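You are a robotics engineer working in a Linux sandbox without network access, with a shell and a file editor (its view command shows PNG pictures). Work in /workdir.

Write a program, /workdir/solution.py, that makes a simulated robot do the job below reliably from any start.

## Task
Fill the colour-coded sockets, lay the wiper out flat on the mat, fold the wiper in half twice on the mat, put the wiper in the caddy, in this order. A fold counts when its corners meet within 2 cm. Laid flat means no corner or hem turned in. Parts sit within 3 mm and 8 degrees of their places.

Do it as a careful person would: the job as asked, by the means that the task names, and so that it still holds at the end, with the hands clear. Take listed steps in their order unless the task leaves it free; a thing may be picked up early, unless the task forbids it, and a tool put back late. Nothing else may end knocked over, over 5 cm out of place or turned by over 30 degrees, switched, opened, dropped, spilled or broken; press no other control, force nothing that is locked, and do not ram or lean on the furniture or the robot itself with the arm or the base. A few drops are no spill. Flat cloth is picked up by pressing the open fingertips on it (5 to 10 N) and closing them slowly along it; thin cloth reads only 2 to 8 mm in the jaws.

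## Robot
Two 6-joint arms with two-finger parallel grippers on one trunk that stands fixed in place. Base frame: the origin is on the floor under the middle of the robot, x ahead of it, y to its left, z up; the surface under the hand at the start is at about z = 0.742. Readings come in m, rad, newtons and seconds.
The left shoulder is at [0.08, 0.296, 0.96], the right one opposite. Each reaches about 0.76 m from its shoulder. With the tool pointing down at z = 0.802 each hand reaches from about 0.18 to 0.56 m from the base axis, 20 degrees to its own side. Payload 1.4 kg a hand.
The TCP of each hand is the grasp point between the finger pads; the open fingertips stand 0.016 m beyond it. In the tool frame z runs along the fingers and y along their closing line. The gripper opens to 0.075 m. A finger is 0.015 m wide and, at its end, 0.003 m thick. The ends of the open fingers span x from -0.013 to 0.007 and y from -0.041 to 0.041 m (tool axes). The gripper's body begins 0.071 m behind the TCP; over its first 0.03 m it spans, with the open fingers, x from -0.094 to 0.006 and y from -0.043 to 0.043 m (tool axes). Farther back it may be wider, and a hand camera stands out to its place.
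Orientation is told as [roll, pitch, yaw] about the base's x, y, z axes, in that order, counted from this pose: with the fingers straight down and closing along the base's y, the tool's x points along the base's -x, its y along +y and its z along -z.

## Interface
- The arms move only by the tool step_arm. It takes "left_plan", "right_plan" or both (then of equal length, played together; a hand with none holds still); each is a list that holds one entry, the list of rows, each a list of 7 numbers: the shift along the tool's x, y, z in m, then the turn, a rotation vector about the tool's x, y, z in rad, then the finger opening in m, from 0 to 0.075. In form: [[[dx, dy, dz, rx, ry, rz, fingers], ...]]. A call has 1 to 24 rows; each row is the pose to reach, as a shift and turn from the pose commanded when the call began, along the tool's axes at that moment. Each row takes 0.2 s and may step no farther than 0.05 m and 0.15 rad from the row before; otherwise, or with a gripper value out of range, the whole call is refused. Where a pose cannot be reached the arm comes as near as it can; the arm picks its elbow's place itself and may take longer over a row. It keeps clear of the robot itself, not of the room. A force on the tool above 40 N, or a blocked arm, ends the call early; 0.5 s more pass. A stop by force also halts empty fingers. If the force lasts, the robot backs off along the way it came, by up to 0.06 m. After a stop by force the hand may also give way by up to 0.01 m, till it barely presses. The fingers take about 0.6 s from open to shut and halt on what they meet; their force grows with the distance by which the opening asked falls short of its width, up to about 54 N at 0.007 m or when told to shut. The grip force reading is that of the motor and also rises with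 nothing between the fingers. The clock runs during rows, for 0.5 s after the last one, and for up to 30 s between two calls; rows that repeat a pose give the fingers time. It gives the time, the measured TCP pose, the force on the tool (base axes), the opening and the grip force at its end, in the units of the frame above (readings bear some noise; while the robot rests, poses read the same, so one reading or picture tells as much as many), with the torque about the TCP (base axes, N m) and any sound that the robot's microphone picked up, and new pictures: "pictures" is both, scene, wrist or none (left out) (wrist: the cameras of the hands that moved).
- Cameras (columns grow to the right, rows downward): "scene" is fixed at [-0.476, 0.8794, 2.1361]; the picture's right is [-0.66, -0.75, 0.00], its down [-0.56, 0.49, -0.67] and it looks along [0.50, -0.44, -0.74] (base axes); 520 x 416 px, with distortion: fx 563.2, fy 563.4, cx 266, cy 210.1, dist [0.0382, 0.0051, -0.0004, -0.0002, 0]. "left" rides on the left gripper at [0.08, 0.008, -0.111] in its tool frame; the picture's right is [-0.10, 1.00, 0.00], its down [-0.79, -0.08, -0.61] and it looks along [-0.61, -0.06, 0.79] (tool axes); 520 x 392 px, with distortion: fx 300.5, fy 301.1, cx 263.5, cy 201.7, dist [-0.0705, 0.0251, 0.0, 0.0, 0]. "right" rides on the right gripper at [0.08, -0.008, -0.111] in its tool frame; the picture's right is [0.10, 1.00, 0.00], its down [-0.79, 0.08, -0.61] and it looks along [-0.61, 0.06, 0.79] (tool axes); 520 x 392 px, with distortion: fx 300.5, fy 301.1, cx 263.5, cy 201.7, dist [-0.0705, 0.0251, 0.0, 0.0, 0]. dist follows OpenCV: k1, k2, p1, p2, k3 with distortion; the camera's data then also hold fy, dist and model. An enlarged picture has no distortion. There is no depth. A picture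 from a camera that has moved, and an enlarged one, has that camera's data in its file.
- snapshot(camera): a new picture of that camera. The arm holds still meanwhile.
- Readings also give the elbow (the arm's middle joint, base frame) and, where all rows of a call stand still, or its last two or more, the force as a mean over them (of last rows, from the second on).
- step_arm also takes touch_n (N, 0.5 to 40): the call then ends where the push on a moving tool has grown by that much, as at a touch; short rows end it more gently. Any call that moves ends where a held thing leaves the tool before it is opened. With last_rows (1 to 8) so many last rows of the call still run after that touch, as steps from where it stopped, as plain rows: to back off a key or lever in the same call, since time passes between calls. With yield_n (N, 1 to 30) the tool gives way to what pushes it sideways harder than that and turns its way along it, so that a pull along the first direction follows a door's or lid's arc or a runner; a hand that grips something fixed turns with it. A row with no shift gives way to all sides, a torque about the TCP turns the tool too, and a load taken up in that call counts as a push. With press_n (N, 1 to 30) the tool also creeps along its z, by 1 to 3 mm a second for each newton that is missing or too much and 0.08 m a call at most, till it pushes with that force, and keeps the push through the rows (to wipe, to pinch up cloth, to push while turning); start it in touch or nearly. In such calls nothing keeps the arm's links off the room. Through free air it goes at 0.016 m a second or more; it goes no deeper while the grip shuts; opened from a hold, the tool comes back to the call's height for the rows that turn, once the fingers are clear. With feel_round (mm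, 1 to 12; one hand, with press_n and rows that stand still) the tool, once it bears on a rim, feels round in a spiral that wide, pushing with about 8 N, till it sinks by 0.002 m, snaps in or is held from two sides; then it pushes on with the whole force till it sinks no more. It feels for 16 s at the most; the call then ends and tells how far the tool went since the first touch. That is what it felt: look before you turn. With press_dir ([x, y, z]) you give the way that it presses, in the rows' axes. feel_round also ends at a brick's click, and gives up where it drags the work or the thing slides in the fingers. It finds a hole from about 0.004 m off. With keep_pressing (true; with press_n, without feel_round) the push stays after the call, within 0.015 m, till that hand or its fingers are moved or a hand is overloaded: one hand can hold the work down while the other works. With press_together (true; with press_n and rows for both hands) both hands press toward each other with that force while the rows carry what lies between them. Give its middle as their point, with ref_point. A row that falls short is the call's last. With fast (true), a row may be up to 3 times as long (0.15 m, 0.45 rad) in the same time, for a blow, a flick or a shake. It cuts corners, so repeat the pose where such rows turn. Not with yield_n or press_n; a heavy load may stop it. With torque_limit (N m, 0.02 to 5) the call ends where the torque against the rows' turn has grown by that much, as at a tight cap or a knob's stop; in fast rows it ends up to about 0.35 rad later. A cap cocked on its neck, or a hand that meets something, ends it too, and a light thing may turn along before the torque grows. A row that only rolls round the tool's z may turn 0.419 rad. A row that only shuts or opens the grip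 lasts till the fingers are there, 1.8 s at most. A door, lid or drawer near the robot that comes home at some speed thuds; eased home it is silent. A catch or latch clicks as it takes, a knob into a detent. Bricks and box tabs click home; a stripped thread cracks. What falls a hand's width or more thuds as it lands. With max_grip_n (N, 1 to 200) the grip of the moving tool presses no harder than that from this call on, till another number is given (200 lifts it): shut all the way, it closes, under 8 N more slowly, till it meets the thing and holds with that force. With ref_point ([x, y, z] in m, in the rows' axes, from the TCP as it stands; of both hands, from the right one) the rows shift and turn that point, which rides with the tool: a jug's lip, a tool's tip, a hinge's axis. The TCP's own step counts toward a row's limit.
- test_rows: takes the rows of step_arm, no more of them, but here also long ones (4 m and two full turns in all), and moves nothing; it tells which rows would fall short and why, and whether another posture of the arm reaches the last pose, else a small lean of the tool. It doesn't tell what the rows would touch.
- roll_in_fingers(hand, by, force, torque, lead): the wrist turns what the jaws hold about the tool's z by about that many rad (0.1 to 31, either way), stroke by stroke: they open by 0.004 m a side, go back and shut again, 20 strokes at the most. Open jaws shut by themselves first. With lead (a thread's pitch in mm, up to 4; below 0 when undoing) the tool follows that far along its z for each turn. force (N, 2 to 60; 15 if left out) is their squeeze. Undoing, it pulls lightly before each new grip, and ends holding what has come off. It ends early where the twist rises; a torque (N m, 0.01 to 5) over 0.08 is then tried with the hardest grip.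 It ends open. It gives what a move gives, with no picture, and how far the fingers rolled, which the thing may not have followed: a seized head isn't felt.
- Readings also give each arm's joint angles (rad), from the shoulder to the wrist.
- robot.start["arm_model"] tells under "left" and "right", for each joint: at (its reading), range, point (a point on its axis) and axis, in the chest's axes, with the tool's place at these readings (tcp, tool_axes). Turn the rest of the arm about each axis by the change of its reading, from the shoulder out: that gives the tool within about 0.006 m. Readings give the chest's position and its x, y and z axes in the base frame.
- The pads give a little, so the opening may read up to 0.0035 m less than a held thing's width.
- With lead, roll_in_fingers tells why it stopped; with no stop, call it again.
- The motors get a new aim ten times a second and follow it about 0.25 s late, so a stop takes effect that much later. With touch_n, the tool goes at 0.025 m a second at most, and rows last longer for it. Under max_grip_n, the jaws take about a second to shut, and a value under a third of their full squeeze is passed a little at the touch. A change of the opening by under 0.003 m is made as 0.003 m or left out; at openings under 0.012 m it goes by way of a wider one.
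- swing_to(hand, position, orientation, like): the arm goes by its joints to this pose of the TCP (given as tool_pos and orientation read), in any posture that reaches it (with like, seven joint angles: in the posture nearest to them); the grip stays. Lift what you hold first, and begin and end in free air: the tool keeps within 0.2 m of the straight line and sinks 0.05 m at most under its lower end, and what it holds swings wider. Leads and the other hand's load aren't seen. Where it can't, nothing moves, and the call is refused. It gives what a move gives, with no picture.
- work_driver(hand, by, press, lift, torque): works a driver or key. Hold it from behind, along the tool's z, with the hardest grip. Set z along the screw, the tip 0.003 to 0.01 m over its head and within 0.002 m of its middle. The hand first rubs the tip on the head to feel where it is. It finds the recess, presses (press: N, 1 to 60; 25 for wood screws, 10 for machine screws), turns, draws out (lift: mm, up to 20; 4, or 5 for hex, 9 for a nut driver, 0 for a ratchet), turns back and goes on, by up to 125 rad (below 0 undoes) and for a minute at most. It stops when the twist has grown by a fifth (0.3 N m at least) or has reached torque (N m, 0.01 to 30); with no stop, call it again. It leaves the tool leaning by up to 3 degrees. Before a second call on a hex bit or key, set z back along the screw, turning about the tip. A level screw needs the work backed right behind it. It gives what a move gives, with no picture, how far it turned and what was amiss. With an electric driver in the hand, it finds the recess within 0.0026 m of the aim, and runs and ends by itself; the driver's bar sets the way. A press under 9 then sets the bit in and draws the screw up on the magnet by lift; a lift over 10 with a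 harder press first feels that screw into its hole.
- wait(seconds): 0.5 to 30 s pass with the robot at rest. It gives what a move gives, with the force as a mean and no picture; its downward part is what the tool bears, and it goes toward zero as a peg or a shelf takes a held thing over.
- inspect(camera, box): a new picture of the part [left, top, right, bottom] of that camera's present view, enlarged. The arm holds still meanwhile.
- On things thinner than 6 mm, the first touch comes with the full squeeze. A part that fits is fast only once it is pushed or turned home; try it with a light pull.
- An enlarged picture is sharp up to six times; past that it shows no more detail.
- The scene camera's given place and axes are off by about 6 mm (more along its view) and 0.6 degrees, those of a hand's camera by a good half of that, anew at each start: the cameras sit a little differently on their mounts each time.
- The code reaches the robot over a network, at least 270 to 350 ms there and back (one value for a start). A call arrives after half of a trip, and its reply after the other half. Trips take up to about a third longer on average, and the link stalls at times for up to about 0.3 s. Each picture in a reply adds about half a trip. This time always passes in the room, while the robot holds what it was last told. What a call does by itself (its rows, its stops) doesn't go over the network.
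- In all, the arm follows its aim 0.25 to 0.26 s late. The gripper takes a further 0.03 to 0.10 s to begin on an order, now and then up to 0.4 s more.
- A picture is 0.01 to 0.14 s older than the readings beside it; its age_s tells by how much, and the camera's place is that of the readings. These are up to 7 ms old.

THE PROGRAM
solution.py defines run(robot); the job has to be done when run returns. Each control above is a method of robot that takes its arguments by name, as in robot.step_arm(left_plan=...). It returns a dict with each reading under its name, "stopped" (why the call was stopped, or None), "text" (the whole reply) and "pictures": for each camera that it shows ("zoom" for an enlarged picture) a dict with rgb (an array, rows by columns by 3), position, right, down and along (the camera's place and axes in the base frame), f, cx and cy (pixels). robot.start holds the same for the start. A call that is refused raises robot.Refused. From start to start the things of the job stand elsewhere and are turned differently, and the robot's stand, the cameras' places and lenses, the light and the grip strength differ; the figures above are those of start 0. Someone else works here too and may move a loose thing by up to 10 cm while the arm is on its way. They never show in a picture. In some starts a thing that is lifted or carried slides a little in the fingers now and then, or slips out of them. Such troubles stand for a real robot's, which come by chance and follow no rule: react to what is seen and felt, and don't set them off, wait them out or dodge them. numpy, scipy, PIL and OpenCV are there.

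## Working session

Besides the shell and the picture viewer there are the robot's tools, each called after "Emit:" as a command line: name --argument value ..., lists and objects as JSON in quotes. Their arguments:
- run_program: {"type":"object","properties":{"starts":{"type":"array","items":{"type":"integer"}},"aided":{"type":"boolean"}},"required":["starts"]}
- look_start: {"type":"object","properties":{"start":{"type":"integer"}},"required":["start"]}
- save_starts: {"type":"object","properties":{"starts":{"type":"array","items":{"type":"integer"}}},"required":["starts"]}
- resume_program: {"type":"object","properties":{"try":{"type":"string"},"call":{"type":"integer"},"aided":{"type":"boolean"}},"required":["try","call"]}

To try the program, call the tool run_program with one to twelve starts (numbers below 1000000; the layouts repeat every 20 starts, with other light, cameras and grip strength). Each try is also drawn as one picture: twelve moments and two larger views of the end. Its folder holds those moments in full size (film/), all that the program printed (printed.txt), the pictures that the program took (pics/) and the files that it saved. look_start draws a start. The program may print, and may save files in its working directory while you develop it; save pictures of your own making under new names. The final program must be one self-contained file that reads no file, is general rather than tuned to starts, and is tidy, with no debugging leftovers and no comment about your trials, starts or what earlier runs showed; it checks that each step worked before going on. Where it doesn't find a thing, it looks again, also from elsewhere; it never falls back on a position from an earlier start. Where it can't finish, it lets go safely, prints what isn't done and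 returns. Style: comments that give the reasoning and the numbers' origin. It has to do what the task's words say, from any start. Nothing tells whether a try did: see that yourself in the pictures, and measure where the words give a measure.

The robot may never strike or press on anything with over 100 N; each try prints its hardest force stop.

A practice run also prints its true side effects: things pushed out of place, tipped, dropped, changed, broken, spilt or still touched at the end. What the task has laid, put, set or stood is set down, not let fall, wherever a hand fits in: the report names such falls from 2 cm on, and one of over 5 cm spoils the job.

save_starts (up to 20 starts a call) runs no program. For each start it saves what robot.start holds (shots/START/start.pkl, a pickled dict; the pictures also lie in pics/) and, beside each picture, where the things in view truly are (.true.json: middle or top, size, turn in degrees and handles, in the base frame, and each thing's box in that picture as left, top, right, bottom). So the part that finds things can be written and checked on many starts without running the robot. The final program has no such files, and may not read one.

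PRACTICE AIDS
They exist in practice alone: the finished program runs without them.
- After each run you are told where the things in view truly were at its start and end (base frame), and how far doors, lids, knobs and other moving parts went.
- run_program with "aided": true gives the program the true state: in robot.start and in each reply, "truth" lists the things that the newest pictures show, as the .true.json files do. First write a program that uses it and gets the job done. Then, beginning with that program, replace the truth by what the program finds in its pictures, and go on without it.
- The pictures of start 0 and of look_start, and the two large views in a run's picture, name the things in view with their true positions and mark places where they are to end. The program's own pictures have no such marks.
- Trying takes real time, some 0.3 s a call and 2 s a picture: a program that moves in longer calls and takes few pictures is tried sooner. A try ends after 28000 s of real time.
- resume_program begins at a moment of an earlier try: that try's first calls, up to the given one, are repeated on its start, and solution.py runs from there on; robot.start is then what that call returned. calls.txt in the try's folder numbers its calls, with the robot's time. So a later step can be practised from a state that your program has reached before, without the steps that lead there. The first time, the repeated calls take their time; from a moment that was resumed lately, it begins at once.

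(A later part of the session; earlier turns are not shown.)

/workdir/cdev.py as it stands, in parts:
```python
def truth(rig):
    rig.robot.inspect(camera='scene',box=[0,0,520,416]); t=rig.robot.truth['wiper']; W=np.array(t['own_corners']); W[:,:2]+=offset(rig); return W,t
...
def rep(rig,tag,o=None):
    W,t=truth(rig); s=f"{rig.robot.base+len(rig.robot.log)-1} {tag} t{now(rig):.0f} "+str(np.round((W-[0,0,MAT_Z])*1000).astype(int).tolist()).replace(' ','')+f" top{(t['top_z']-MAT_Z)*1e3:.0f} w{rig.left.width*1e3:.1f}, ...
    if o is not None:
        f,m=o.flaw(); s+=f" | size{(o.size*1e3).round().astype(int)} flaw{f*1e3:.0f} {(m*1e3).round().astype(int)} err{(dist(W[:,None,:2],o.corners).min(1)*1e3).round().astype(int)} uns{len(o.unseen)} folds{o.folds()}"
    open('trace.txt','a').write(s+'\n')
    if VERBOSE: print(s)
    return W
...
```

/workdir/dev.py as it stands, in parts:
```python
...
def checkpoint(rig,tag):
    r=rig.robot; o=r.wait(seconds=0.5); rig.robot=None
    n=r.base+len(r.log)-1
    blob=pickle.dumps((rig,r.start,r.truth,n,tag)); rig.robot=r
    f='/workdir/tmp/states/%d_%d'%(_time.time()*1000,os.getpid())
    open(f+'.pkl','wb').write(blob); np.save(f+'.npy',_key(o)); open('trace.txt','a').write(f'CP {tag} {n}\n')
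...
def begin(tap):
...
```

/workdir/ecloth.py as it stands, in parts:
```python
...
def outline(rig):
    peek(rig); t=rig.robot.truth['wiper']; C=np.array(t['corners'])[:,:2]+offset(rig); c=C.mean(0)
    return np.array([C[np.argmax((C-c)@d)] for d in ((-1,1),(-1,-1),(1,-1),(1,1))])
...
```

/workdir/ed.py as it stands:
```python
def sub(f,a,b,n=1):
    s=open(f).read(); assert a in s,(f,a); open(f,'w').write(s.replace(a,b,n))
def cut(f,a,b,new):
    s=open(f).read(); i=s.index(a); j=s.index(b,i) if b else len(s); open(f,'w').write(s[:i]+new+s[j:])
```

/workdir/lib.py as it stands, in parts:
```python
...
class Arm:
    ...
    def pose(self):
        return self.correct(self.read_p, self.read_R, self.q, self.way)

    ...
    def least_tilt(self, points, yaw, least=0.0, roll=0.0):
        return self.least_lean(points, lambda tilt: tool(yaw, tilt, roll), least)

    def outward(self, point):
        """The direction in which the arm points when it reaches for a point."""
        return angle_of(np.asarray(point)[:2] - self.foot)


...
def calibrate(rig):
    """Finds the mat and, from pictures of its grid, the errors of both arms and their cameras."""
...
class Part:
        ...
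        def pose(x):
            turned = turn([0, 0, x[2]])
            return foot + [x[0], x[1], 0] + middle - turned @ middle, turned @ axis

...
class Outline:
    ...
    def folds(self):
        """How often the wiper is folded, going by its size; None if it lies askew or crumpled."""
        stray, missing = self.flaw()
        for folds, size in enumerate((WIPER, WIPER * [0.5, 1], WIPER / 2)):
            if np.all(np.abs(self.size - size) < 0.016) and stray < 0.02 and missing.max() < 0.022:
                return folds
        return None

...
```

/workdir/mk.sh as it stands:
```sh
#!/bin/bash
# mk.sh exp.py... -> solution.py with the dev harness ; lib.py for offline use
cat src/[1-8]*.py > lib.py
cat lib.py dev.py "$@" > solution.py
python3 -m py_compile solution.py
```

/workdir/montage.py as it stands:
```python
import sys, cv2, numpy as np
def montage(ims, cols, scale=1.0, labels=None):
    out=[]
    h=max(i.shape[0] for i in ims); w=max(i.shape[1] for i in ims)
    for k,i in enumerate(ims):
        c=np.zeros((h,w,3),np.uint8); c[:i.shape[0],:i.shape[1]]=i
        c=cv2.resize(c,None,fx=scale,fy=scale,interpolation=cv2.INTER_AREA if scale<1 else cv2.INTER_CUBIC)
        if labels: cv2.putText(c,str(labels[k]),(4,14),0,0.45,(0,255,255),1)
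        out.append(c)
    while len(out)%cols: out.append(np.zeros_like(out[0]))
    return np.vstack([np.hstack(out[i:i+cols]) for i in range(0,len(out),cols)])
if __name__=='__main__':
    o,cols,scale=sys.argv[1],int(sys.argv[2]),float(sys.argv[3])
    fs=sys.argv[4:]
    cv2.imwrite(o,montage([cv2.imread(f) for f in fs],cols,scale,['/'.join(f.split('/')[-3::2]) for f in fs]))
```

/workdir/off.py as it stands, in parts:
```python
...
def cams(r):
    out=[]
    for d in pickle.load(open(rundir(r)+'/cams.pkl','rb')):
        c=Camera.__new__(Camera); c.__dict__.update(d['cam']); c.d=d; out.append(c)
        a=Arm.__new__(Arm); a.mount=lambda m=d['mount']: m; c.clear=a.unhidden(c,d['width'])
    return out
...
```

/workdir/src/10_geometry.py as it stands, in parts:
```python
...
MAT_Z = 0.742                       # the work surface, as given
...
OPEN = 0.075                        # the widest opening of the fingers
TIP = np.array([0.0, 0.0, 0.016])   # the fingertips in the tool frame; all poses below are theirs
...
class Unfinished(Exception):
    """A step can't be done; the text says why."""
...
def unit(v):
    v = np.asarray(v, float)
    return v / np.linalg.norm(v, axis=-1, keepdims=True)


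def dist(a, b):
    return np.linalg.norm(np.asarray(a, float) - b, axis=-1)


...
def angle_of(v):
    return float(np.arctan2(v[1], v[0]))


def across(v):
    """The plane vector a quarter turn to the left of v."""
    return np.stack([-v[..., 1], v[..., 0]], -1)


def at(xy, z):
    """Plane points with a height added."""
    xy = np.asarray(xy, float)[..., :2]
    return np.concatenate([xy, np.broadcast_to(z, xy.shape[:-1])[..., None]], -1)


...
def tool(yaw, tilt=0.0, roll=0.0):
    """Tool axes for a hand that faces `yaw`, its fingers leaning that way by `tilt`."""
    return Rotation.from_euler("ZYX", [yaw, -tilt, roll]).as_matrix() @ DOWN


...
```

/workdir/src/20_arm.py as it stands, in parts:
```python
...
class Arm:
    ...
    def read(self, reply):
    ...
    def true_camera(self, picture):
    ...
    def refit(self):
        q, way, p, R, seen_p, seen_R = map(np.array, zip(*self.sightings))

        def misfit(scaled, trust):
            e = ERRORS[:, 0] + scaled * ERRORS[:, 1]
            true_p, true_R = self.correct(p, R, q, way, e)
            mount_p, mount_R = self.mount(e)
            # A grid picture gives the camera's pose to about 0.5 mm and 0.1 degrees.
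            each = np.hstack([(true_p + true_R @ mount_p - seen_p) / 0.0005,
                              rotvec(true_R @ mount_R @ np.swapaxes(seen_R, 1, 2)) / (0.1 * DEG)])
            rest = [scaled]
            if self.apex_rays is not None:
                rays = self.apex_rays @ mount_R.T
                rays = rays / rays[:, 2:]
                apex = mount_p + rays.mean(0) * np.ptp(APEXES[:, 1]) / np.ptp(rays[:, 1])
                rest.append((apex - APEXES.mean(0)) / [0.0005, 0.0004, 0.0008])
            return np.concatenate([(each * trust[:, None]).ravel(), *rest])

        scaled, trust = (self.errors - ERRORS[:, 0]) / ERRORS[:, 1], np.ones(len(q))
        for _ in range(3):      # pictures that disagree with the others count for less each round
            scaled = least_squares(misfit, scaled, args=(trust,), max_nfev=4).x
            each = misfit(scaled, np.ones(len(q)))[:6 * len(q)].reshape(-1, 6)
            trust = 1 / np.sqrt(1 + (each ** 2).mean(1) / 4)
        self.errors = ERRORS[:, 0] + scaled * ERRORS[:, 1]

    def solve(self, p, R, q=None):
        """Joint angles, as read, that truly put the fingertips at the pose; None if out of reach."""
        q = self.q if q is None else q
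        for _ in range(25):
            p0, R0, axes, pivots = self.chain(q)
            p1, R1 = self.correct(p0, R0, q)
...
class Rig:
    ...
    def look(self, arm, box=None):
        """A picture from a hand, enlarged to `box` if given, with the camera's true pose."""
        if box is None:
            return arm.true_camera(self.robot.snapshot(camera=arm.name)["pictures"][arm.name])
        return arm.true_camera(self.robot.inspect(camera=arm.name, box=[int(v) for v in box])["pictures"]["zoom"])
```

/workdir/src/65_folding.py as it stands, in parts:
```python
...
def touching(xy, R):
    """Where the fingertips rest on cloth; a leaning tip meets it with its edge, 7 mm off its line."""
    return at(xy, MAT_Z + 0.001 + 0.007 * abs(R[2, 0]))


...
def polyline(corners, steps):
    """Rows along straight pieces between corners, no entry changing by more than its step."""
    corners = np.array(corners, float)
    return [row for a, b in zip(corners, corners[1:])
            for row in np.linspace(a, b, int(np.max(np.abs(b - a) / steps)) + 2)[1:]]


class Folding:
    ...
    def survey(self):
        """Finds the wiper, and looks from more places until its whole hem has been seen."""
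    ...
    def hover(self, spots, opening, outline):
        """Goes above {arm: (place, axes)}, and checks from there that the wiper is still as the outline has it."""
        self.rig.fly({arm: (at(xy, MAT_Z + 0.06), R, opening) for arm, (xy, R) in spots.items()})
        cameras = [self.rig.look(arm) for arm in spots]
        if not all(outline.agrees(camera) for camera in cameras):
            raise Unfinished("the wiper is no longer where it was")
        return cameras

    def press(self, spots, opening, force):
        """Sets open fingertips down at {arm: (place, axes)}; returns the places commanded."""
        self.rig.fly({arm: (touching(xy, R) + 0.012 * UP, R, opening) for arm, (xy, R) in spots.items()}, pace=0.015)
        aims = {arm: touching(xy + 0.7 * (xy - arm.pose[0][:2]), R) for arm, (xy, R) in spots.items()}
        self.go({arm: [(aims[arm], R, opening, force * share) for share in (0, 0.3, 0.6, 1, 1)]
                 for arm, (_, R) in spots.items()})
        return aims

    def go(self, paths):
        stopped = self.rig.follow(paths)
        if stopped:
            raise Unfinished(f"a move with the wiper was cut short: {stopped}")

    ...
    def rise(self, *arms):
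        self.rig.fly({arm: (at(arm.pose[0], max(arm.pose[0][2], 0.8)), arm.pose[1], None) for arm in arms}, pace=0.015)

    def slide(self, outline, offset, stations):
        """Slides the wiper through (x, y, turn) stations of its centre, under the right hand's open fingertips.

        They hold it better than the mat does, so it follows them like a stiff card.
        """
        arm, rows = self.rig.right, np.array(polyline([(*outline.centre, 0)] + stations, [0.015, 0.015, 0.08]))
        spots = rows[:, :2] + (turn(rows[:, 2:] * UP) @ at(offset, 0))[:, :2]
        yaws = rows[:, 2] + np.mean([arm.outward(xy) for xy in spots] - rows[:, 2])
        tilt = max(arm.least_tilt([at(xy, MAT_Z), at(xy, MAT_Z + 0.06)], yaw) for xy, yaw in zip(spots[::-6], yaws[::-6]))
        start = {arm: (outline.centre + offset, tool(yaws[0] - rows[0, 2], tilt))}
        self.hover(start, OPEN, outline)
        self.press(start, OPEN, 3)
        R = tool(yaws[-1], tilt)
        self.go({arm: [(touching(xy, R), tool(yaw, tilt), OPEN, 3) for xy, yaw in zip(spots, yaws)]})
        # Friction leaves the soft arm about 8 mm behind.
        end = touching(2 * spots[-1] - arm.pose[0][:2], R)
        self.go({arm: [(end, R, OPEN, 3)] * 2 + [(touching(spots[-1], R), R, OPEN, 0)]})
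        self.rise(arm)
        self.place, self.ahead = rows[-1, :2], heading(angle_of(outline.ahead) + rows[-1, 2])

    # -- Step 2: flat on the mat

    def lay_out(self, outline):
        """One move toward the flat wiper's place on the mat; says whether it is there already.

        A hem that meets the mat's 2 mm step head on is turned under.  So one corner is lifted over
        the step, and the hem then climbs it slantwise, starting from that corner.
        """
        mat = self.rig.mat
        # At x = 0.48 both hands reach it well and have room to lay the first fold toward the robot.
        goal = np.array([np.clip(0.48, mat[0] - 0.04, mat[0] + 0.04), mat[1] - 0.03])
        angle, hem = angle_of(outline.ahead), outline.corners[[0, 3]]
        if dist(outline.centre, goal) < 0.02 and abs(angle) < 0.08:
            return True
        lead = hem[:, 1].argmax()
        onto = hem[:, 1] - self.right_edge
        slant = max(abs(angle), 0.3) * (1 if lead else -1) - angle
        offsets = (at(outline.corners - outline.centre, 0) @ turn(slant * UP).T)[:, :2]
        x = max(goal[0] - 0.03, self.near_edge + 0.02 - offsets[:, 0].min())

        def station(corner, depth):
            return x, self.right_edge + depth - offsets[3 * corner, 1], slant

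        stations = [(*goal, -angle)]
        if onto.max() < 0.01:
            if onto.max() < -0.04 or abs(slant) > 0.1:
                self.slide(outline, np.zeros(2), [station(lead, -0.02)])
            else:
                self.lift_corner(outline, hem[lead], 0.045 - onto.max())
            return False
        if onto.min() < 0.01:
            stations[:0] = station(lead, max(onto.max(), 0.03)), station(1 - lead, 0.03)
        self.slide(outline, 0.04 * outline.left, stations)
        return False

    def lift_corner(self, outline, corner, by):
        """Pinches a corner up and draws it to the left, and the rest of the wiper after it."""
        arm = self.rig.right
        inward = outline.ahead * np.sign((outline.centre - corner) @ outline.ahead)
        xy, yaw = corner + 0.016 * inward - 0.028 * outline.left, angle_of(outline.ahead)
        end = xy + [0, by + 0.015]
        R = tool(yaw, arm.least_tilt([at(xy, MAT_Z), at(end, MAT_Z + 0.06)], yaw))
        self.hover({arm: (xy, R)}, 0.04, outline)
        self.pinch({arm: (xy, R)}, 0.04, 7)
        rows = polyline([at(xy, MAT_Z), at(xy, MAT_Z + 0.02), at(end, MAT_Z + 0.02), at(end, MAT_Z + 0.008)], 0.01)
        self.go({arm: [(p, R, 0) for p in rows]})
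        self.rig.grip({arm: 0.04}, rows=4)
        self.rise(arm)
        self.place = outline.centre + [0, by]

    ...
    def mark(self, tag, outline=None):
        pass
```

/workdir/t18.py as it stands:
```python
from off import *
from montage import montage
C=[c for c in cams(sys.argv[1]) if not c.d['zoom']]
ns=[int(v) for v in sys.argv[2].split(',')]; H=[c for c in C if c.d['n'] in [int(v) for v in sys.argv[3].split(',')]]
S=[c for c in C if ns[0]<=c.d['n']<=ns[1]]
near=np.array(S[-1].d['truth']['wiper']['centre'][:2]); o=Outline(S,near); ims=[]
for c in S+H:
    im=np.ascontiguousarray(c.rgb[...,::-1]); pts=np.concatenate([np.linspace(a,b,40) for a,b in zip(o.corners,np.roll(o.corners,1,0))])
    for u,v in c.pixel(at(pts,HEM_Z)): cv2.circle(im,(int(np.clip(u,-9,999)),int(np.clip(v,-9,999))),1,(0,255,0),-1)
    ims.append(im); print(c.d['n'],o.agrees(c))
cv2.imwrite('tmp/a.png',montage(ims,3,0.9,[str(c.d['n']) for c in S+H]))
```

```bash
cd /workdir; python3 - <<'E'
from off import *
D=[]
for s in (1,2,3,6,7,10,11,14,18,19):
    for c in cams(f'090_start{s}'):
        L=L if D and D[-1][0]==s else pickle.load(open(f'runs/090_start{s}/log.pkl','rb'))
        n=c.d['n']; a=c.d['arm']; o=[o for _,_,o in L[:n] if a+'_tool_pos' in o][-1]
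        p,R=c.reading[2:]; D.append((s,n,dist(p-R@TIP,o[a+'_tool_pos'])*1e3))
d=np.array(D)[:,2]; print(len(d),[(t,(d>t).sum()) for t in (.3,.5,1,1.5,2,3)]); print([(s,n,round(x,1)) for s,n,x in D if x>1.5])
E
cat > e1.py <<'E'
from ed import *
f='src/65_folding.py'
cut(f,"    def slide(self, outline, offset, stations):","    # -- Step 2: flat on the mat",'''    def tilt_for(self, arm, spots, turns):
        """The yaws and the least tilt with which a hand follows these spots on the mat and turns."""
        yaws = turns + np.mean([arm.outward(xy) for xy in spots] - turns)
        some = np.linspace(0, len(spots) - 1, 4).astype(int)
        return yaws, max(arm.least_tilt([at(spots[i], MAT_Z), at(spots[i], MAT_Z + 0.06)], yaws[i]) for i in some)

    def drag(self, arm, outline, spots, turns, opening):
        """Slides the wiper under open fingertips, which go through the spots and turn by the turns.

        They hold it better than the mat does, so it follows them like a card.
        """
        yaws, tilt = self.tilt_for(arm, spots, turns)
        start = {arm: (spots[0], tool(yaws[0], tilt))}
        self.hover(start, opening, outline)
        self.press(start, opening, 3)
        R = tool(yaws[-1], tilt)
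        self.go({arm: [(touching(xy, R), tool(yaw, tilt), opening, 3) for xy, yaw in zip(spots, yaws)]})
        # Friction leaves the soft arm about 8 mm behind.
        end = touching(2 * spots[-1] - arm.pose[0][:2], R)
        self.go({arm: [(end, R, opening, 3)] * 2 + [(touching(spots[-1], R), R, opening, 0)]})
        self.rise(arm)
        self.place = spots[-1] + turned(outline.centre - spots[0], turns[-1])
        self.ahead = turned(outline.ahead, turns[-1])

    def slide(self, outline, offset, stations):
        """Slides the folded wiper, held at an offset from its centre, through (x, y, turn) stations."""
        stations = [(*outline.centre, 0)] + stations
        rows = np.array(stations[:1] + polyline(stations, [0.015, 0.015, 0.08]))
        self.drag(self.rig.right, outline, rows[:, :2] + turned(offset, rows[:, 2]), rows[:, 2], OPEN)

    def tow(self, outline, goal, angle):
        """Draws the flat wiper to a goal and turns it by an angle, holding it near its leading hem.

        One layer buckles if it is pushed or twisted.  So of all holds round the hem that one is
        taken behind which the wiper swings by the angle of its own accord, as a trailer does.
        """
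        inner = (outline.corners - outline.centre) * (1 - 0.05 / dist(outline.corners, outline.centre))[:, None]
        holds = np.array(polyline([*inner, inner[0]], 0.005))
        travels = goal + turned(holds, angle) - outline.centre - holds
        shares = np.linspace(0, 1, int(dist(travels, 0).max() / 0.015) + 3)
        swings = [np.zeros(len(holds))]
        for _ in shares[1:]:
            # 0.008 m2 stands for the wiper's size; it comes from summing the friction over its area.
            levers = (across(turned(holds, swings[-1])) * travels).sum(1) * shares[1]
            swings.append(swings[-1] + levers / (0.008 + dist(holds, 0) ** 2))
        misses, pulls = angle - swings[-1], (unit(holds) * unit(travels)).sum(1)
        for i in np.argsort(np.abs(misses) - 0.2 * pulls):
            spots = outline.centre + holds[i] + shares[:, None] * travels[i]
            turns = np.array(swings)[:, i] + shares * misses[i]
            if self.tilt_for(self.rig.right, spots, turns)[1] < 0.7:
                self.mark(f'tow {(holds[i]@np.c_[outline.ahead,outline.left]).round(3)} {travels[i].round(3)} a{angle:.2f} miss{misses[i]:.2f}')
                return self.drag(self.rig.right, outline, spots, turns, 0.04)
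        raise Unfinished("the wiper is out of reach")

''')
cut(f,"        lead = hem[:, 1].argmax()\n","    def lift_corner",'''        onto = hem[:, 1] - self.right_edge
        lead = onto.argmax()
        if onto.max() < -0.06:
            self.tow(outline, np.array([goal[0], outline.centre[1] - 0.03 - onto.max()]), 0)
        elif onto.max() < 0.01:
            self.lift_corner(outline, hem[lead], 0.045 - onto.max())
        elif onto.min() < 0.01:
            slant = max(abs(angle), 0.3) * (1 if lead else -1) - angle
            offsets = turned(outline.corners - outline.centre, slant)
            self.tow(outline, np.array([max(goal[0] - 0.03, self.near_edge + 0.02 - offsets[:, 0].min()),
                                        self.right_edge + 0.03 - offsets[[0, 3], 1].min()]), slant)
        else:
            self.tow(outline, goal, -angle)
        return False

''')
sub('src/10_geometry.py','''def at(xy, z):''','''def turned(v, angle):
    """Plane vectors turned to the left by angles."""
    return np.cos(angle)[..., None] * v + np.sin(angle)[..., None] * across(v)


def at(xy, z):''')
E
python3 e1.py; cat > c4.py <<'E'
VERBOSE=0
def startno(): return int(os.getcwd().split('start')[-1])
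def experiment(tap):
    rig=begin(tap); r,l=rig.right,rig.left; tag=rig.tag
    if tag=='start': calibrate(rig); rig.fold=Folding(rig,None)
    F=rig.fold
    for _ in range(6):
        checkpoint(rig,'wiper'); o=F.survey(); W=rep(rig,'seen',o); t=rig.robot.truth['wiper']
        print((dist(W,np.roll(W,-1,0))*1e3).round().astype(int),f"top{(t['top_z']-MAT_Z)*1e3:.0f} a{angle_of(o.ahead):.2f}",end=' > ')
        if o.folds()!=0 or F.lay_out(o): break
    print(o.folds(),o.centre-rig.mat)
E
./mk.sh cdev.py c4.py
```

```text
575 [(0.3, np.int64(491)), (0.5, np.int64(326)), (1, np.int64(112)), (1.5, np.int64(68)), (2, np.int64(59)), (3, np.int64(54))]
[(1, 6, np.float64(40.5)), (1, 8, np.float64(5.7)), (1, 10, np.float64(9.1)), (1, 11, np.float64(9.1)), (1, 13, np.float64(14.1)), (1, 14, np.float64(14.1)), (1, 16, np.float64(7.1)), (1, 17, np.float64(7.1)), (1, 19, np.float64(8.9)), (1, 20, np.float64(8.9)), (1, 23, np.float64(5.5)), (1, 25, np.float64(10.9)), (1, 27, np.float64(5.4)), (1, 28, np.float64(5.4)), (1, 30, np.float64(69.2)), (1, 31, np.float64(69.3)), (1, 33, np.float64(35.8)), (1, 34, np.float64(35.9)), (1, 36, np.float64(76.0)), (1, 37, np.float64(76.0)), (1, 39, np.float64(440.2)), (1, 40, np.float64(439.8)), (1, 42, np.float64(351.9)), (1, 43, np.float64(363.0)), (1, 47, np.float64(201.0)), (1, 49, np.float64(120.1)), (1, 51, np.float64(161.7)), (1, 54, np.float64(281.0)), (1, 61, np.float64(30.8)), (1, 64, np.float64(19.5)), (1, 74, np.float64(119.3)), (1, 77, np.float64(143.7)), (1, 83, np.float64(37.3)), (1, 86, np.float64(44.5)), (1, 94, np.float64(127.9)), (1, 97, np.float64(149.6)), (1, 103, np.float64(27.3)), (1, 106, np.float64(29.3)), (1, 116, np.float64(60.7)), (1, 119, np.float64(184.1)), (1, 125, np.float64(24.1)), (1, 128, np.float64(31.0)),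 (1, 138, np.float64(66.0)), (1, 141, np.float64(97.8)), (1, 147, np.float64(35.4)), (1, 150, np.float64(43.3)), (1, 156, np.float64(202.9)), (1, 160, np.float64(96.0)), (1, 162, np.float64(258.8)), (1, 165, np.float64(350.7)), (1, 174, np.float64(83.4)), (1, 176, np.float64(246.4)), (1, 178, np.float64(164.9)), (2, 37, np.float64(1.5)), (3, 8, np.float64(1.6)), (6, 33, np.float64(2.0)), (6, 34, np.float64(1.5)), (7, 30, np.float64(2.6)), (7, 31, np.float64(2.2)), (7, 167, np.float64(4.1)), (11, 23, np.float64(1.6)), (14, 10, np.float64(1.6)), (14, 11, np.float64(1.6)), (14, 187, np.float64(2.4)), (18, 200, np.float64(1.9)), (18, 224, np.float64(1.9)), (18, 231, np.float64(2.1)), (18, 237, np.float64(2.7))]
```

```bash
cd /workdir; cat > e1.py <<'E'
from ed import *
cut('src/20_arm.py','''        if box is None:
            return arm.true_camera''',"@@END@@","") if 0 else None
s=open('src/20_arm.py').read(); i=s.index('        if box is None:\n            return arm.true_camera')
open('src/20_arm.py','w').write(s[:i]+'''        for _ in range(3):
            if box is None:
                picture = self.robot.snapshot(camera=arm.name)["pictures"][arm.name]
            else:
                picture = self.robot.inspect(camera=arm.name, box=[int(v) for v in box])["pictures"]["zoom"]
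            # A picture is older than its pose, so it is no use while the soft arm still swings.
            if dist(picture["position"], arm.read_p + arm.read_R @ arm.mount_p) < 0.0015:
                break
            arm.read(self.robot.wait(seconds=0.5))
        return arm.true_camera(picture)
''')
sub('src/65_folding.py',"for arm, (xy, R) in spots.items()})\n        cameras =","for arm, (xy, R) in spots.items()}, hold=1)\n        cameras =")
E
python3 e1.py; ./mk.sh cdev.py c4.py
```

```text
(no output)
```

Emit:
run_program --starts '[2,3,6,10,11,13,14,18,19]' --aided true

```text
start 2: the program ran to its end; ended at 114 s after 78 calls; force stops 0; side effects: none; picture: runs/092_start2/film.png
truly, at the start (base frame, m): oil dropper middle [0.315, 0.266, 0.782], turned 121.0 degrees; tip brush middle [0.323, 0.36, 0.776], turned 10.0 degrees; green gauge middle [0.486, 0.575, 0.773], turned -155.0 degrees; red gauge middle [0.439, 0.475, 0.773], turned -120.0 degrees; wax stick middle [0.318, 0.498, 0.771], turned -19.0 degrees; wiper middle [0.516, -0.319, 0.742], its own corners [[0.347, -0.192, 0.744], [0.351, -0.458, 0.742], [0.689, -0.453, 0.741], [0.68, -0.175, 0.743]], 100% lying open; mat top [0.52, -0.02, 0.742], turned -90.0 degrees; caddy top [0.588, 0.325, 0.744], turned -90.0 degrees; caddy middle [0.56, 0.325, 0.752], turned -90.0 degrees
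truly, at the end (base frame, m): tip brush middle [0.323, 0.36, 0.776], turned 10.0 degrees; green gauge middle [0.486, 0.575, 0.773], turned -155.0 degrees; red gauge middle [0.439, 0.475, 0.773], turned -120.0 degrees; wax stick middle [0.318, 0.498, 0.771], turned -19.0 degrees; wiper middle [0.478, -0.048, 0.743], its own corners [[0.323, 0.1, 0.744], [0.302, -0.175, 0.744], [0.634, -0.199, 0.743], [0.657, 0.079, 0.743]], 100% lying open; mat top [0.52, -0.02, 0.742], turned -90.0 degrees; caddy top [0.588, 0.325, 0.744], turned -90.0 degrees; caddy middle [0.56, 0.325, 0.752], turned -90.0 degrees
[266 338 278 333] top8 a0.03 > [276 332 277 335] top4 a-0.09 > [276 333 279 335] top3 a-0.07 > 0 [-0.043  -0.0279]

start 3: the program ran to its end; ended at 113 s after 76 calls; force stops 0; side effects: none; picture: runs/092_start3/film.png
truly, at the start (base frame, m): oil dropper middle [0.399, 0.446, 0.782], turned 173.0 degrees; tip brush middle [0.348, 0.194, 0.776], turned 4.0 degrees; green gauge middle [0.309, 0.132, 0.773], turned 69.0 degrees; red gauge middle [0.306, 0.184, 0.773], turned 43.0 degrees; wax stick middle [0.375, 0.376, 0.771], turned 80.0 degrees; wiper middle [0.464, -0.507, 0.741], its own corners [[0.256, -0.465, 0.739], [0.374, -0.699, 0.745], [0.678, -0.553, 0.741], [0.549, -0.306, 0.743]], 99% lying open; mat top [0.52, -0.12, 0.742], turned -90.0 degrees; caddy top [0.588, 0.225, 0.744], turned -90.0 degrees; caddy middle [0.56, 0.225, 0.752], turned -90.0 degrees
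truly, at the end (base frame, m): oil dropper middle [0.399, 0.446, 0.782], turned 173.0 degrees; tip brush middle [0.348, 0.194, 0.776], turned 4.0 degrees; green gauge middle [0.309, 0.132, 0.773], turned 69.0 degrees; red gauge middle [0.306, 0.184, 0.773], turned 43.0 degrees; wax stick middle [0.375, 0.376, 0.771], turned 80.0 degrees; wiper middle [0.485, -0.155, 0.743], its own corners [[0.321, -0.018, 0.744], [0.319, -0.294, 0.745], [0.652, -0.293, 0.743], [0.654, -0.015, 0.743]], 100% lying open; mat top [0.52, -0.12, 0.742], turned -90.0 degrees; caddy top [0.588, 0.225, 0.744], turned -90.0 degrees; caddy middle [0.56, 0.225, 0.752], turned -90.0 degrees
[262 337 279 333] top8 a0.48 > [276 335 278 334] top2 a0.43 > [276 333 278 333] top3 a0.00 > 0 [-0.0354 -0.0349]

start 6: the program ran to its end; ended at 141 s after 95 calls; force stops 0; side effects: none; picture: runs/092_start6/film.png
truly, at the start (base frame, m): oil dropper middle [0.244, 0.164, 0.782], turned 41.0 degrees; tip brush middle [0.238, 0.301, 0.776], turned 38.0 degrees; green gauge middle [0.215, 0.439, 0.773], turned 8.0 degrees; red gauge middle [0.207, 0.246, 0.773], turned 94.0 degrees; wax stick middle [0.314, 0.366, 0.771], turned -113.0 degrees; wiper middle [0.442, -0.488, 0.741], its own corners [[0.296, -0.335, 0.742], [0.258, -0.599, 0.742], [0.592, -0.647, 0.741], [0.627, -0.371, 0.741]], 99% lying open; mat top [0.42, -0.12, 0.742], turned -90.0 degrees; caddy top [0.488, 0.225, 0.744], turned -90.0 degrees; caddy middle [0.46, 0.225, 0.752], turned -90.0 degrees
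truly, at the end (base frame, m): oil dropper middle [0.244, 0.164, 0.782], turned 41.0 degrees; tip brush middle [0.238, 0.301, 0.776], turned 38.0 degrees; green gauge middle [0.215, 0.439, 0.773], turned 8.0 degrees; red gauge middle [0.207, 0.246, 0.773], turned 94.0 degrees; wax stick middle [0.314, 0.366, 0.771], turned -113.0 degrees; wiper middle [0.453, -0.155, 0.743], its own corners [[0.293, -0.014, 0.743], [0.28, -0.285, 0.744], [0.613, -0.302, 0.743], [0.629, -0.025, 0.743]], 100% lying open; mat top [0.42, -0.12, 0.742], turned -90.0 degrees; caddy top [0.488, 0.225, 0.744], turned -90.0 degrees; caddy middle [0.46, 0.225, 0.752], turned -90.0 degrees
truly, parts that move: spares box lid flap turns from 90 (shut) to 0 (open) degrees: 0 at the start, 0 to 0 on the way, 0 at the end
[267 337 278 333] top7 a-0.12 > [268 338 279 332] top10 a-0.31 > [271 333 277 336] top9 a-0.31 > [271 333 277 336] top10 a-0.05 > 0 [ 0.0339 -0.0349]

start 10: the program ran to its end; ended at 116 s after 82 calls; force stops 0; side effects: none; picture: runs/092_start10/film.png
truly, at the start (base frame, m): oil dropper middle [0.346, 0.283, 0.782], turned 48.0 degrees; tip brush middle [0.376, 0.43, 0.776], turned 112.0 degrees; green gauge middle [0.365, 0.346, 0.773], turned -150.0 degrees; red gauge middle [0.318, 0.193, 0.773], turned -92.0 degrees; wax stick middle [0.323, 0.389, 0.771], turned -105.0 degrees; wiper middle [0.448, -0.496, 0.741], its own corners [[0.249, -0.444, 0.72], [0.351, -0.688, 0.742], [0.66, -0.551, 0.741], [0.542, -0.299, 0.743]], 99% lying open; mat top [0.52, -0.12, 0.742], turned -90.0 degrees; caddy top [0.588, 0.225, 0.744], turned -90.0 degrees; caddy middle [0.56, 0.225, 0.752], turned -90.0 degrees
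truly, at the end (base frame, m): oil dropper middle [0.346, 0.283, 0.782], turned 48.0 degrees; tip brush middle [0.376, 0.43, 0.776], turned 112.0 degrees; red gauge middle [0.318, 0.193, 0.773], turned -92.0 degrees; wax stick middle [0.323, 0.389, 0.771], turned -105.0 degrees; wiper middle [0.477, -0.157, 0.743], its own corners [[0.315, -0.016, 0.744], [0.309, -0.293, 0.744], [0.641, -0.299, 0.743], [0.65, -0.022, 0.743]], 100% lying open; mat top [0.52, -0.12, 0.742], turned -90.0 degrees; caddy top [0.588, 0.225, 0.744], turned -90.0 degrees; caddy middle [0.56, 0.225, 0.752], turned -90.0 degrees
[265 338 278 328] top8 a0.43 > [275 336 278 334] top2 a0.41 > [277 332 277 335] top3 a-0.02 > 0 [-0.0437 -0.0372]

start 11: the program ran to its end; ended at 96 s after 63 calls; force stops 0; side effects: none; picture: runs/092_start11/film.png
truly, at the start (base frame, m): oil dropper middle [0.296, 0.458, 0.782], turned 135.0 degrees; tip brush middle [0.296, 0.29, 0.776], turned 40.0 degrees; green gauge middle [0.285, 0.353, 0.773], turned -71.0 degrees; red gauge middle [0.377, 0.485, 0.773], turned -61.0 degrees; wax stick middle [0.456, 0.438, 0.771], turned -56.0 degrees; wiper middle [0.389, -0.453, 0.741], its own corners [[0.229, -0.315, 0.742], [0.217, -0.582, 0.74], [0.554, -0.597, 0.741], [0.561, -0.319, 0.741]], 99% lying open; mat top [0.47, -0.07, 0.742], turned -90.0 degrees; caddy top [0.538, 0.275, 0.744], turned -90.0 degrees; caddy middle [0.51, 0.275, 0.752], turned -90.0 degrees
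truly, at the end (base frame, m): oil dropper middle [0.296, 0.458, 0.782], turned 135.0 degrees; tip brush middle [0.296, 0.29, 0.776], turned 40.0 degrees; green gauge middle [0.285, 0.353, 0.773], turned -71.0 degrees; red gauge middle [0.377, 0.485, 0.773], turned -61.0 degrees; wax stick middle [0.456, 0.438, 0.771], turned -56.0 degrees; wiper middle [0.351, -0.388, 0.737], its own corners [[0.236, -0.209, 0.743], [0.224, -0.46, 0.658], [0.461, -0.576, 0.741], [0.554, -0.314, 0.741]], 90% lying open; mat top [0.47, -0.07, 0.742], turned -90.0 degrees; caddy middle [0.51, 0.275, 0.752], turned -90.0 degrees
[267 337 278 332] top7 a-0.03 > [265 277 278 335] top10 a-0.26 > None [-0.1053 -0.3238]

start 13: the program ran to its end; ended at 65 s after 49 calls; force stops 0; side effects: none; picture: runs/092_start13/film.png
truly, at the start (base frame, m): oil dropper middle [0.348, 0.388, 0.782], turned -39.0 degrees; tip brush middle [0.267, 0.164, 0.776], turned 2.0 degrees; green gauge middle [0.259, 0.267, 0.773], turned -45.0 degrees; red gauge middle [0.194, 0.119, 0.773], turned 40.0 degrees; wax stick middle [0.236, 0.429, 0.771], turned -58.0 degrees; wiper middle [0.437, -0.477, 0.742], its own corners [[0.231, -0.427, 0.742], [0.342, -0.67, 0.742], [0.649, -0.529, 0.741], [0.529, -0.279, 0.743]], 99% lying open; mat top [0.42, -0.12, 0.742], turned -90.0 degrees; caddy top [0.488, 0.225, 0.744], turned -90.0 degrees; caddy middle [0.46, 0.225, 0.752], turned -90.0 degrees
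truly, at the end (base frame, m): oil dropper middle [0.348, 0.388, 0.782], turned -39.0 degrees; tip brush middle [0.267, 0.164, 0.776], turned 2.0 degrees; green gauge middle [0.259, 0.267, 0.773], turned -45.0 degrees; red gauge middle [0.194, 0.119, 0.773], turned 40.0 degrees; wax stick middle [0.236, 0.429, 0.771], turned -58.0 degrees; wiper middle [0.437, -0.477, 0.742], its own corners [[0.231, -0.427, 0.742], [0.342, -0.67, 0.742], [0.649, -0.529, 0.741], [0.529, -0.279, 0.743]], 99% lying open; mat top [0.42, -0.12, 0.742], turned -90.0 degrees; caddy middle [0.46, 0.225, 0.752], turned -90.0 degrees
[267 338 277 333] top8 a0.44 > Traceback (most recent call last):
  File "solution.py", line 1698, in tow
    return self.drag(self.rig.right, outline, spots, turns, 0.04)
           ~~~~~~~~~^^^^^^^^^^^^^^^^^^^^^^^^^^^^^^^^^^^^^^^^^^^^^
  File "solution.py", line 1660, in drag
    self.hover(start, opening, outline)
    ~~~~~~~~~~^^^^^^^^^^^^^^^^^^^^^^^^^
  File "solution.py", line 1601, in hover
    raise Unfinished("the wiper is no longer where it was")
<run_path>.Unfinished: the wiper is no longer where it was

start 14: the program ran to its end; ended at 130 s after 94 calls; force stops 0; side effects: none; picture: runs/092_start14/film.png
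truly, at the start (base frame, m): oil dropper middle [0.457, 0.541, 0.782], turned -83.0 degrees; tip brush middle [0.304, 0.335, 0.776], turned 121.0 degrees; green gauge middle [0.265, 0.554, 0.773], turned 172.0 degrees; red gauge middle [0.275, 0.235, 0.773], turned -110.0 degrees; wax stick middle [0.292, 0.285, 0.771], turned 85.0 degrees; wiper middle [0.488, -0.35, 0.742], its own corners [[0.297, -0.258, 0.742], [0.355, -0.518, 0.742], [0.685, -0.446, 0.741], [0.62, -0.176, 0.743]], 99% lying open; mat top [0.47, -0.02, 0.742], turned -90.0 degrees; caddy top [0.538, 0.325, 0.744], turned -90.0 degrees; caddy middle [0.51, 0.325, 0.752], turned -90.0 degrees
truly, at the end (base frame, m): oil dropper middle [0.457, 0.541, 0.782], turned -83.0 degrees; tip brush middle [0.304, 0.335, 0.776], turned 121.0 degrees; green gauge middle [0.265, 0.554, 0.773], turned 172.0 degrees; red gauge middle [0.275, 0.235, 0.773], turned -110.0 degrees; wax stick middle [0.292, 0.285, 0.771], turned 85.0 degrees; wiper middle [0.482, -0.045, 0.743], its own corners [[0.323, 0.099, 0.744], [0.309, -0.176, 0.744], [0.646, -0.19, 0.743], [0.656, 0.089, 0.743]], 100% lying open; mat top [0.47, -0.02, 0.742], turned -90.0 degrees; caddy top [0.538, 0.325, 0.744], turned -90.0 degrees; caddy middle [0.51, 0.325, 0.752], turned -90.0 degrees
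[266 338 278 333] top8 a0.23 > [276 334 277 335] top2 a0.32 > [276 332 277 335] top3 a-0.09 > [275 337 279 333] top5 a-0.03 > 0 [ 0.0124 -0.0236]

start 18: the program ran to its end; ended at 80 s after 54 calls; force stops 0; side effects: shift cloth is still touched; picture: runs/092_start18/film.png
truly, at the start (base frame, m): oil dropper middle [0.517, 0.487, 0.782], turned 81.0 degrees; tip brush middle [0.409, 0.236, 0.776], turned 48.0 degrees; green gauge middle [0.445, 0.529, 0.773], turned 105.0 degrees; red gauge middle [0.455, 0.569, 0.773], turned 98.0 degrees; wax stick middle [0.373, 0.411, 0.771], turned -160.0 degrees; wiper middle [0.511, -0.372, 0.741], its own corners [[0.396, -0.195, 0.744], [0.309, -0.448, 0.739], [0.629, -0.556, 0.741], [0.714, -0.291, 0.741]], 99% lying open; mat top [0.57, -0.02, 0.742], turned -90.0 degrees; caddy top [0.638, 0.325, 0.744], turned -90.0 degrees
truly, at the end (base frame, m): oil dropper middle [0.517, 0.487, 0.782], turned 81.0 degrees; tip brush middle [0.409, 0.236, 0.776], turned 48.0 degrees; green gauge middle [0.445, 0.529, 0.773], turned 105.0 degrees; red gauge middle [0.455, 0.569, 0.773], turned 98.0 degrees; wax stick middle [0.373, 0.411, 0.771], turned -160.0 degrees; wiper middle [0.53, -0.344, 0.741], its own corners [[0.434, -0.155, 0.744], [0.323, -0.41, 0.742], [0.636, -0.534, 0.741], [0.736, -0.274, 0.741]], 99% lying open; mat top [0.57, -0.02, 0.742], turned -90.0 degrees; caddy top [0.638, 0.325, 0.744], turned -90.0 degrees; caddy middle [0.61, 0.325, 0.752], turned -90.0 degrees
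[268 338 278 332] top8 a-0.31 > Traceback (most recent call last):
  File "solution.py", line 1666, in drag
    self.go({arm: [(end, R, opening, 3)] * 2 + [(touching(spots[-1], R), R, opening, 0)]})
    ~~~~~~~^^^^^^^^^^^^^^^^^^^^^^^^^^^^^^^^^^^^^^^^^^^^^^^^^^^^^^^^^^^^^^^^^^^^^^^^^^^^^^^
  File "solution.py", line 1613, in go
    stopped = self.rig.follow(paths)
  File "solution.py", line 507, in follow
    raise Unfinished(f"the {arm.name} hand can't reach {np.round(p, 3)}")
<run_path>.Unfinished: the right hand can't reach [ 0.603 -0.125  0.745]

start 19: the program ran to its end; ended at 198 s after 137 calls; force stops 0; side effects: none; picture: runs/092_start19/film.png
truly, at the start (base frame, m): oil dropper middle [0.256, 0.283, 0.782], turned -114.0 degrees; tip brush middle [0.244, 0.187, 0.776], turned -59.0 degrees; green gauge middle [0.305, 0.443, 0.773], turned 87.0 degrees; red gauge middle [0.252, 0.375, 0.773], turned 92.0 degrees; wax stick middle [0.228, 0.452, 0.771], turned 92.0 degrees; wiper middle [0.401, -0.454, 0.741], its own corners [[0.279, -0.281, 0.742], [0.203, -0.537, 0.742], [0.527, -0.633, 0.741], [0.601, -0.365, 0.741]], 99% lying open; mat top [0.42, -0.07, 0.742], turned -90.0 degrees; caddy top [0.488, 0.275, 0.744], turned -90.0 degrees; caddy middle [0.46, 0.275, 0.752], turned -90.0 degrees
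truly, at the end (base frame, m): oil dropper middle [0.256, 0.283, 0.782], turned -114.0 degrees; tip brush middle [0.244, 0.187, 0.776], turned -59.0 degrees; green gauge middle [0.305, 0.443, 0.773], turned 87.0 degrees; red gauge middle [0.252, 0.375, 0.773], turned 92.0 degrees; wax stick middle [0.228, 0.452, 0.771], turned 92.0 degrees; wiper middle [0.451, -0.101, 0.743], its own corners [[0.3, 0.048, 0.743], [0.271, -0.221, 0.744], [0.602, -0.257, 0.743], [0.633, 0.02, 0.743]], 100% lying open; mat top [0.42, -0.07, 0.742], turned -90.0 degrees; caddy top [0.488, 0.275, 0.744], turned -90.0 degrees; leaflet middle [0.769, 0.01, 0.873], turned -90.0 degrees; caddy middle [0.46, 0.275, 0.752], turned -90.0 degrees
[267 338 278 333] top8 a-0.27 > [268 338 279 333] top10 a-0.42 > [272 333 278 336] top10 a-0.42 > [271 334 278 336] top10 a-0.10 > [269 333 279 335] top10 a-0.10 > [270 333 279 334] top10 a-0.10 > 0 [ 0.0307 -0.0317]
```

```bash
cd /workdir; cut -c1-150 runs/092_start18/trace.txt runs/092_start19/trace.txt | grep -v seen; grep CP runs/092_start{6,11,13}/trace.txt | tr '\n' ' '; python3 - <<'E'
from off import *
L=pickle.load(open('runs/092_start18/log.pkl','rb'))
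for n,k,o in L[-3:]: print(n,len(k.get('right_plan',[[]])[0]),o.get('right_tool_pos'),o.get('right_orientation'),o.get('right_joint angles'),o.get('stopped'))
print([c.d['n'] for c in cams('092_start13')][-5:])
E
python3 t18.py 092_start13 38,46 49
```

```text
CP wiper 41
49 tow [0.014 0.103] [0.046 0.092] a0.00 miss0.01 t69 [[381,-196,2],[294,-449,-3],[614,-557,-1],[699,-292,-1]] top8 w75.0,75.0
CP wiper 39
CP wiper 56
64 tow [0.009 0.104] [0.048 0.091] a0.00 miss-0.01 t92 [[283,-217,1],[170,-460,0],[478,-600,-1],[590,-345,-1]] top10 w75.1,75.1
CP wiper 72
80 tow [0.012 0.106] [-0.008  0.229] a0.42 miss0.01 t115 [[327,-128,1],[216,-376,0],[520,-513,-1],[636,-260,1]] top10 w75.1,75.1
CP wiper 88
98 tow [-0.004  0.106] [-0.001  0.003] a0.10 miss0.09 t142 [[295,45,1],[268,-225,2],[600,-259,1],[630,17,1]] top10 w75.1,75.1
CP wiper 106
114 tow [0.006 0.105] [-0.001  0.003] a0.10 miss0.09 t164 [[296,45,1],[269,-223,2],[600,-259,1],[630,18,1]] top10 w75.1,75.1
CP wiper 122
130 tow [0.026 0.106] [-0.001  0.005] a0.10 miss0.09 t185 [[298,46,1],[269,-222,2],[600,-258,1],[631,19,1]] top10 w75.1,75.1
runs/092_start6/trace.txt:CP wiper 39 runs/092_start6/trace.txt:CP wiper 56 runs/092_start6/trace.txt:CP wiper 72 runs/092_start6/trace.txt:CP wiper 88 runs/092_start11/trace.txt:CP wiper 39 runs/092_start11/trace.txt:CP wiper 58 runs/092_start13/trace.txt:CP wiper 39 step_arm 3 [0.5537, -0.2752, 0.7801] [-0.051, -0.37, 0.183] [0.063, 0.866, 0.0, 1.403, 0.499, 1.578, -0.113] None
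step_arm 5 [0.5499, -0.2739, 0.7638] [-0.049, -0.363, 0.187] [0.065, 0.888, 0.0, 1.431, 0.456, 1.576, -0.113] None
step_arm 9 [0.5807, -0.2373, 0.7671] [-0.185, -0.265, 0.178] [0.178, 1.138, 0.0, 0.927, 0.812, 1.756, 0.0] None
[37, 41, 43, 45, 49]
41 True
43 True
45 True
49 False
```

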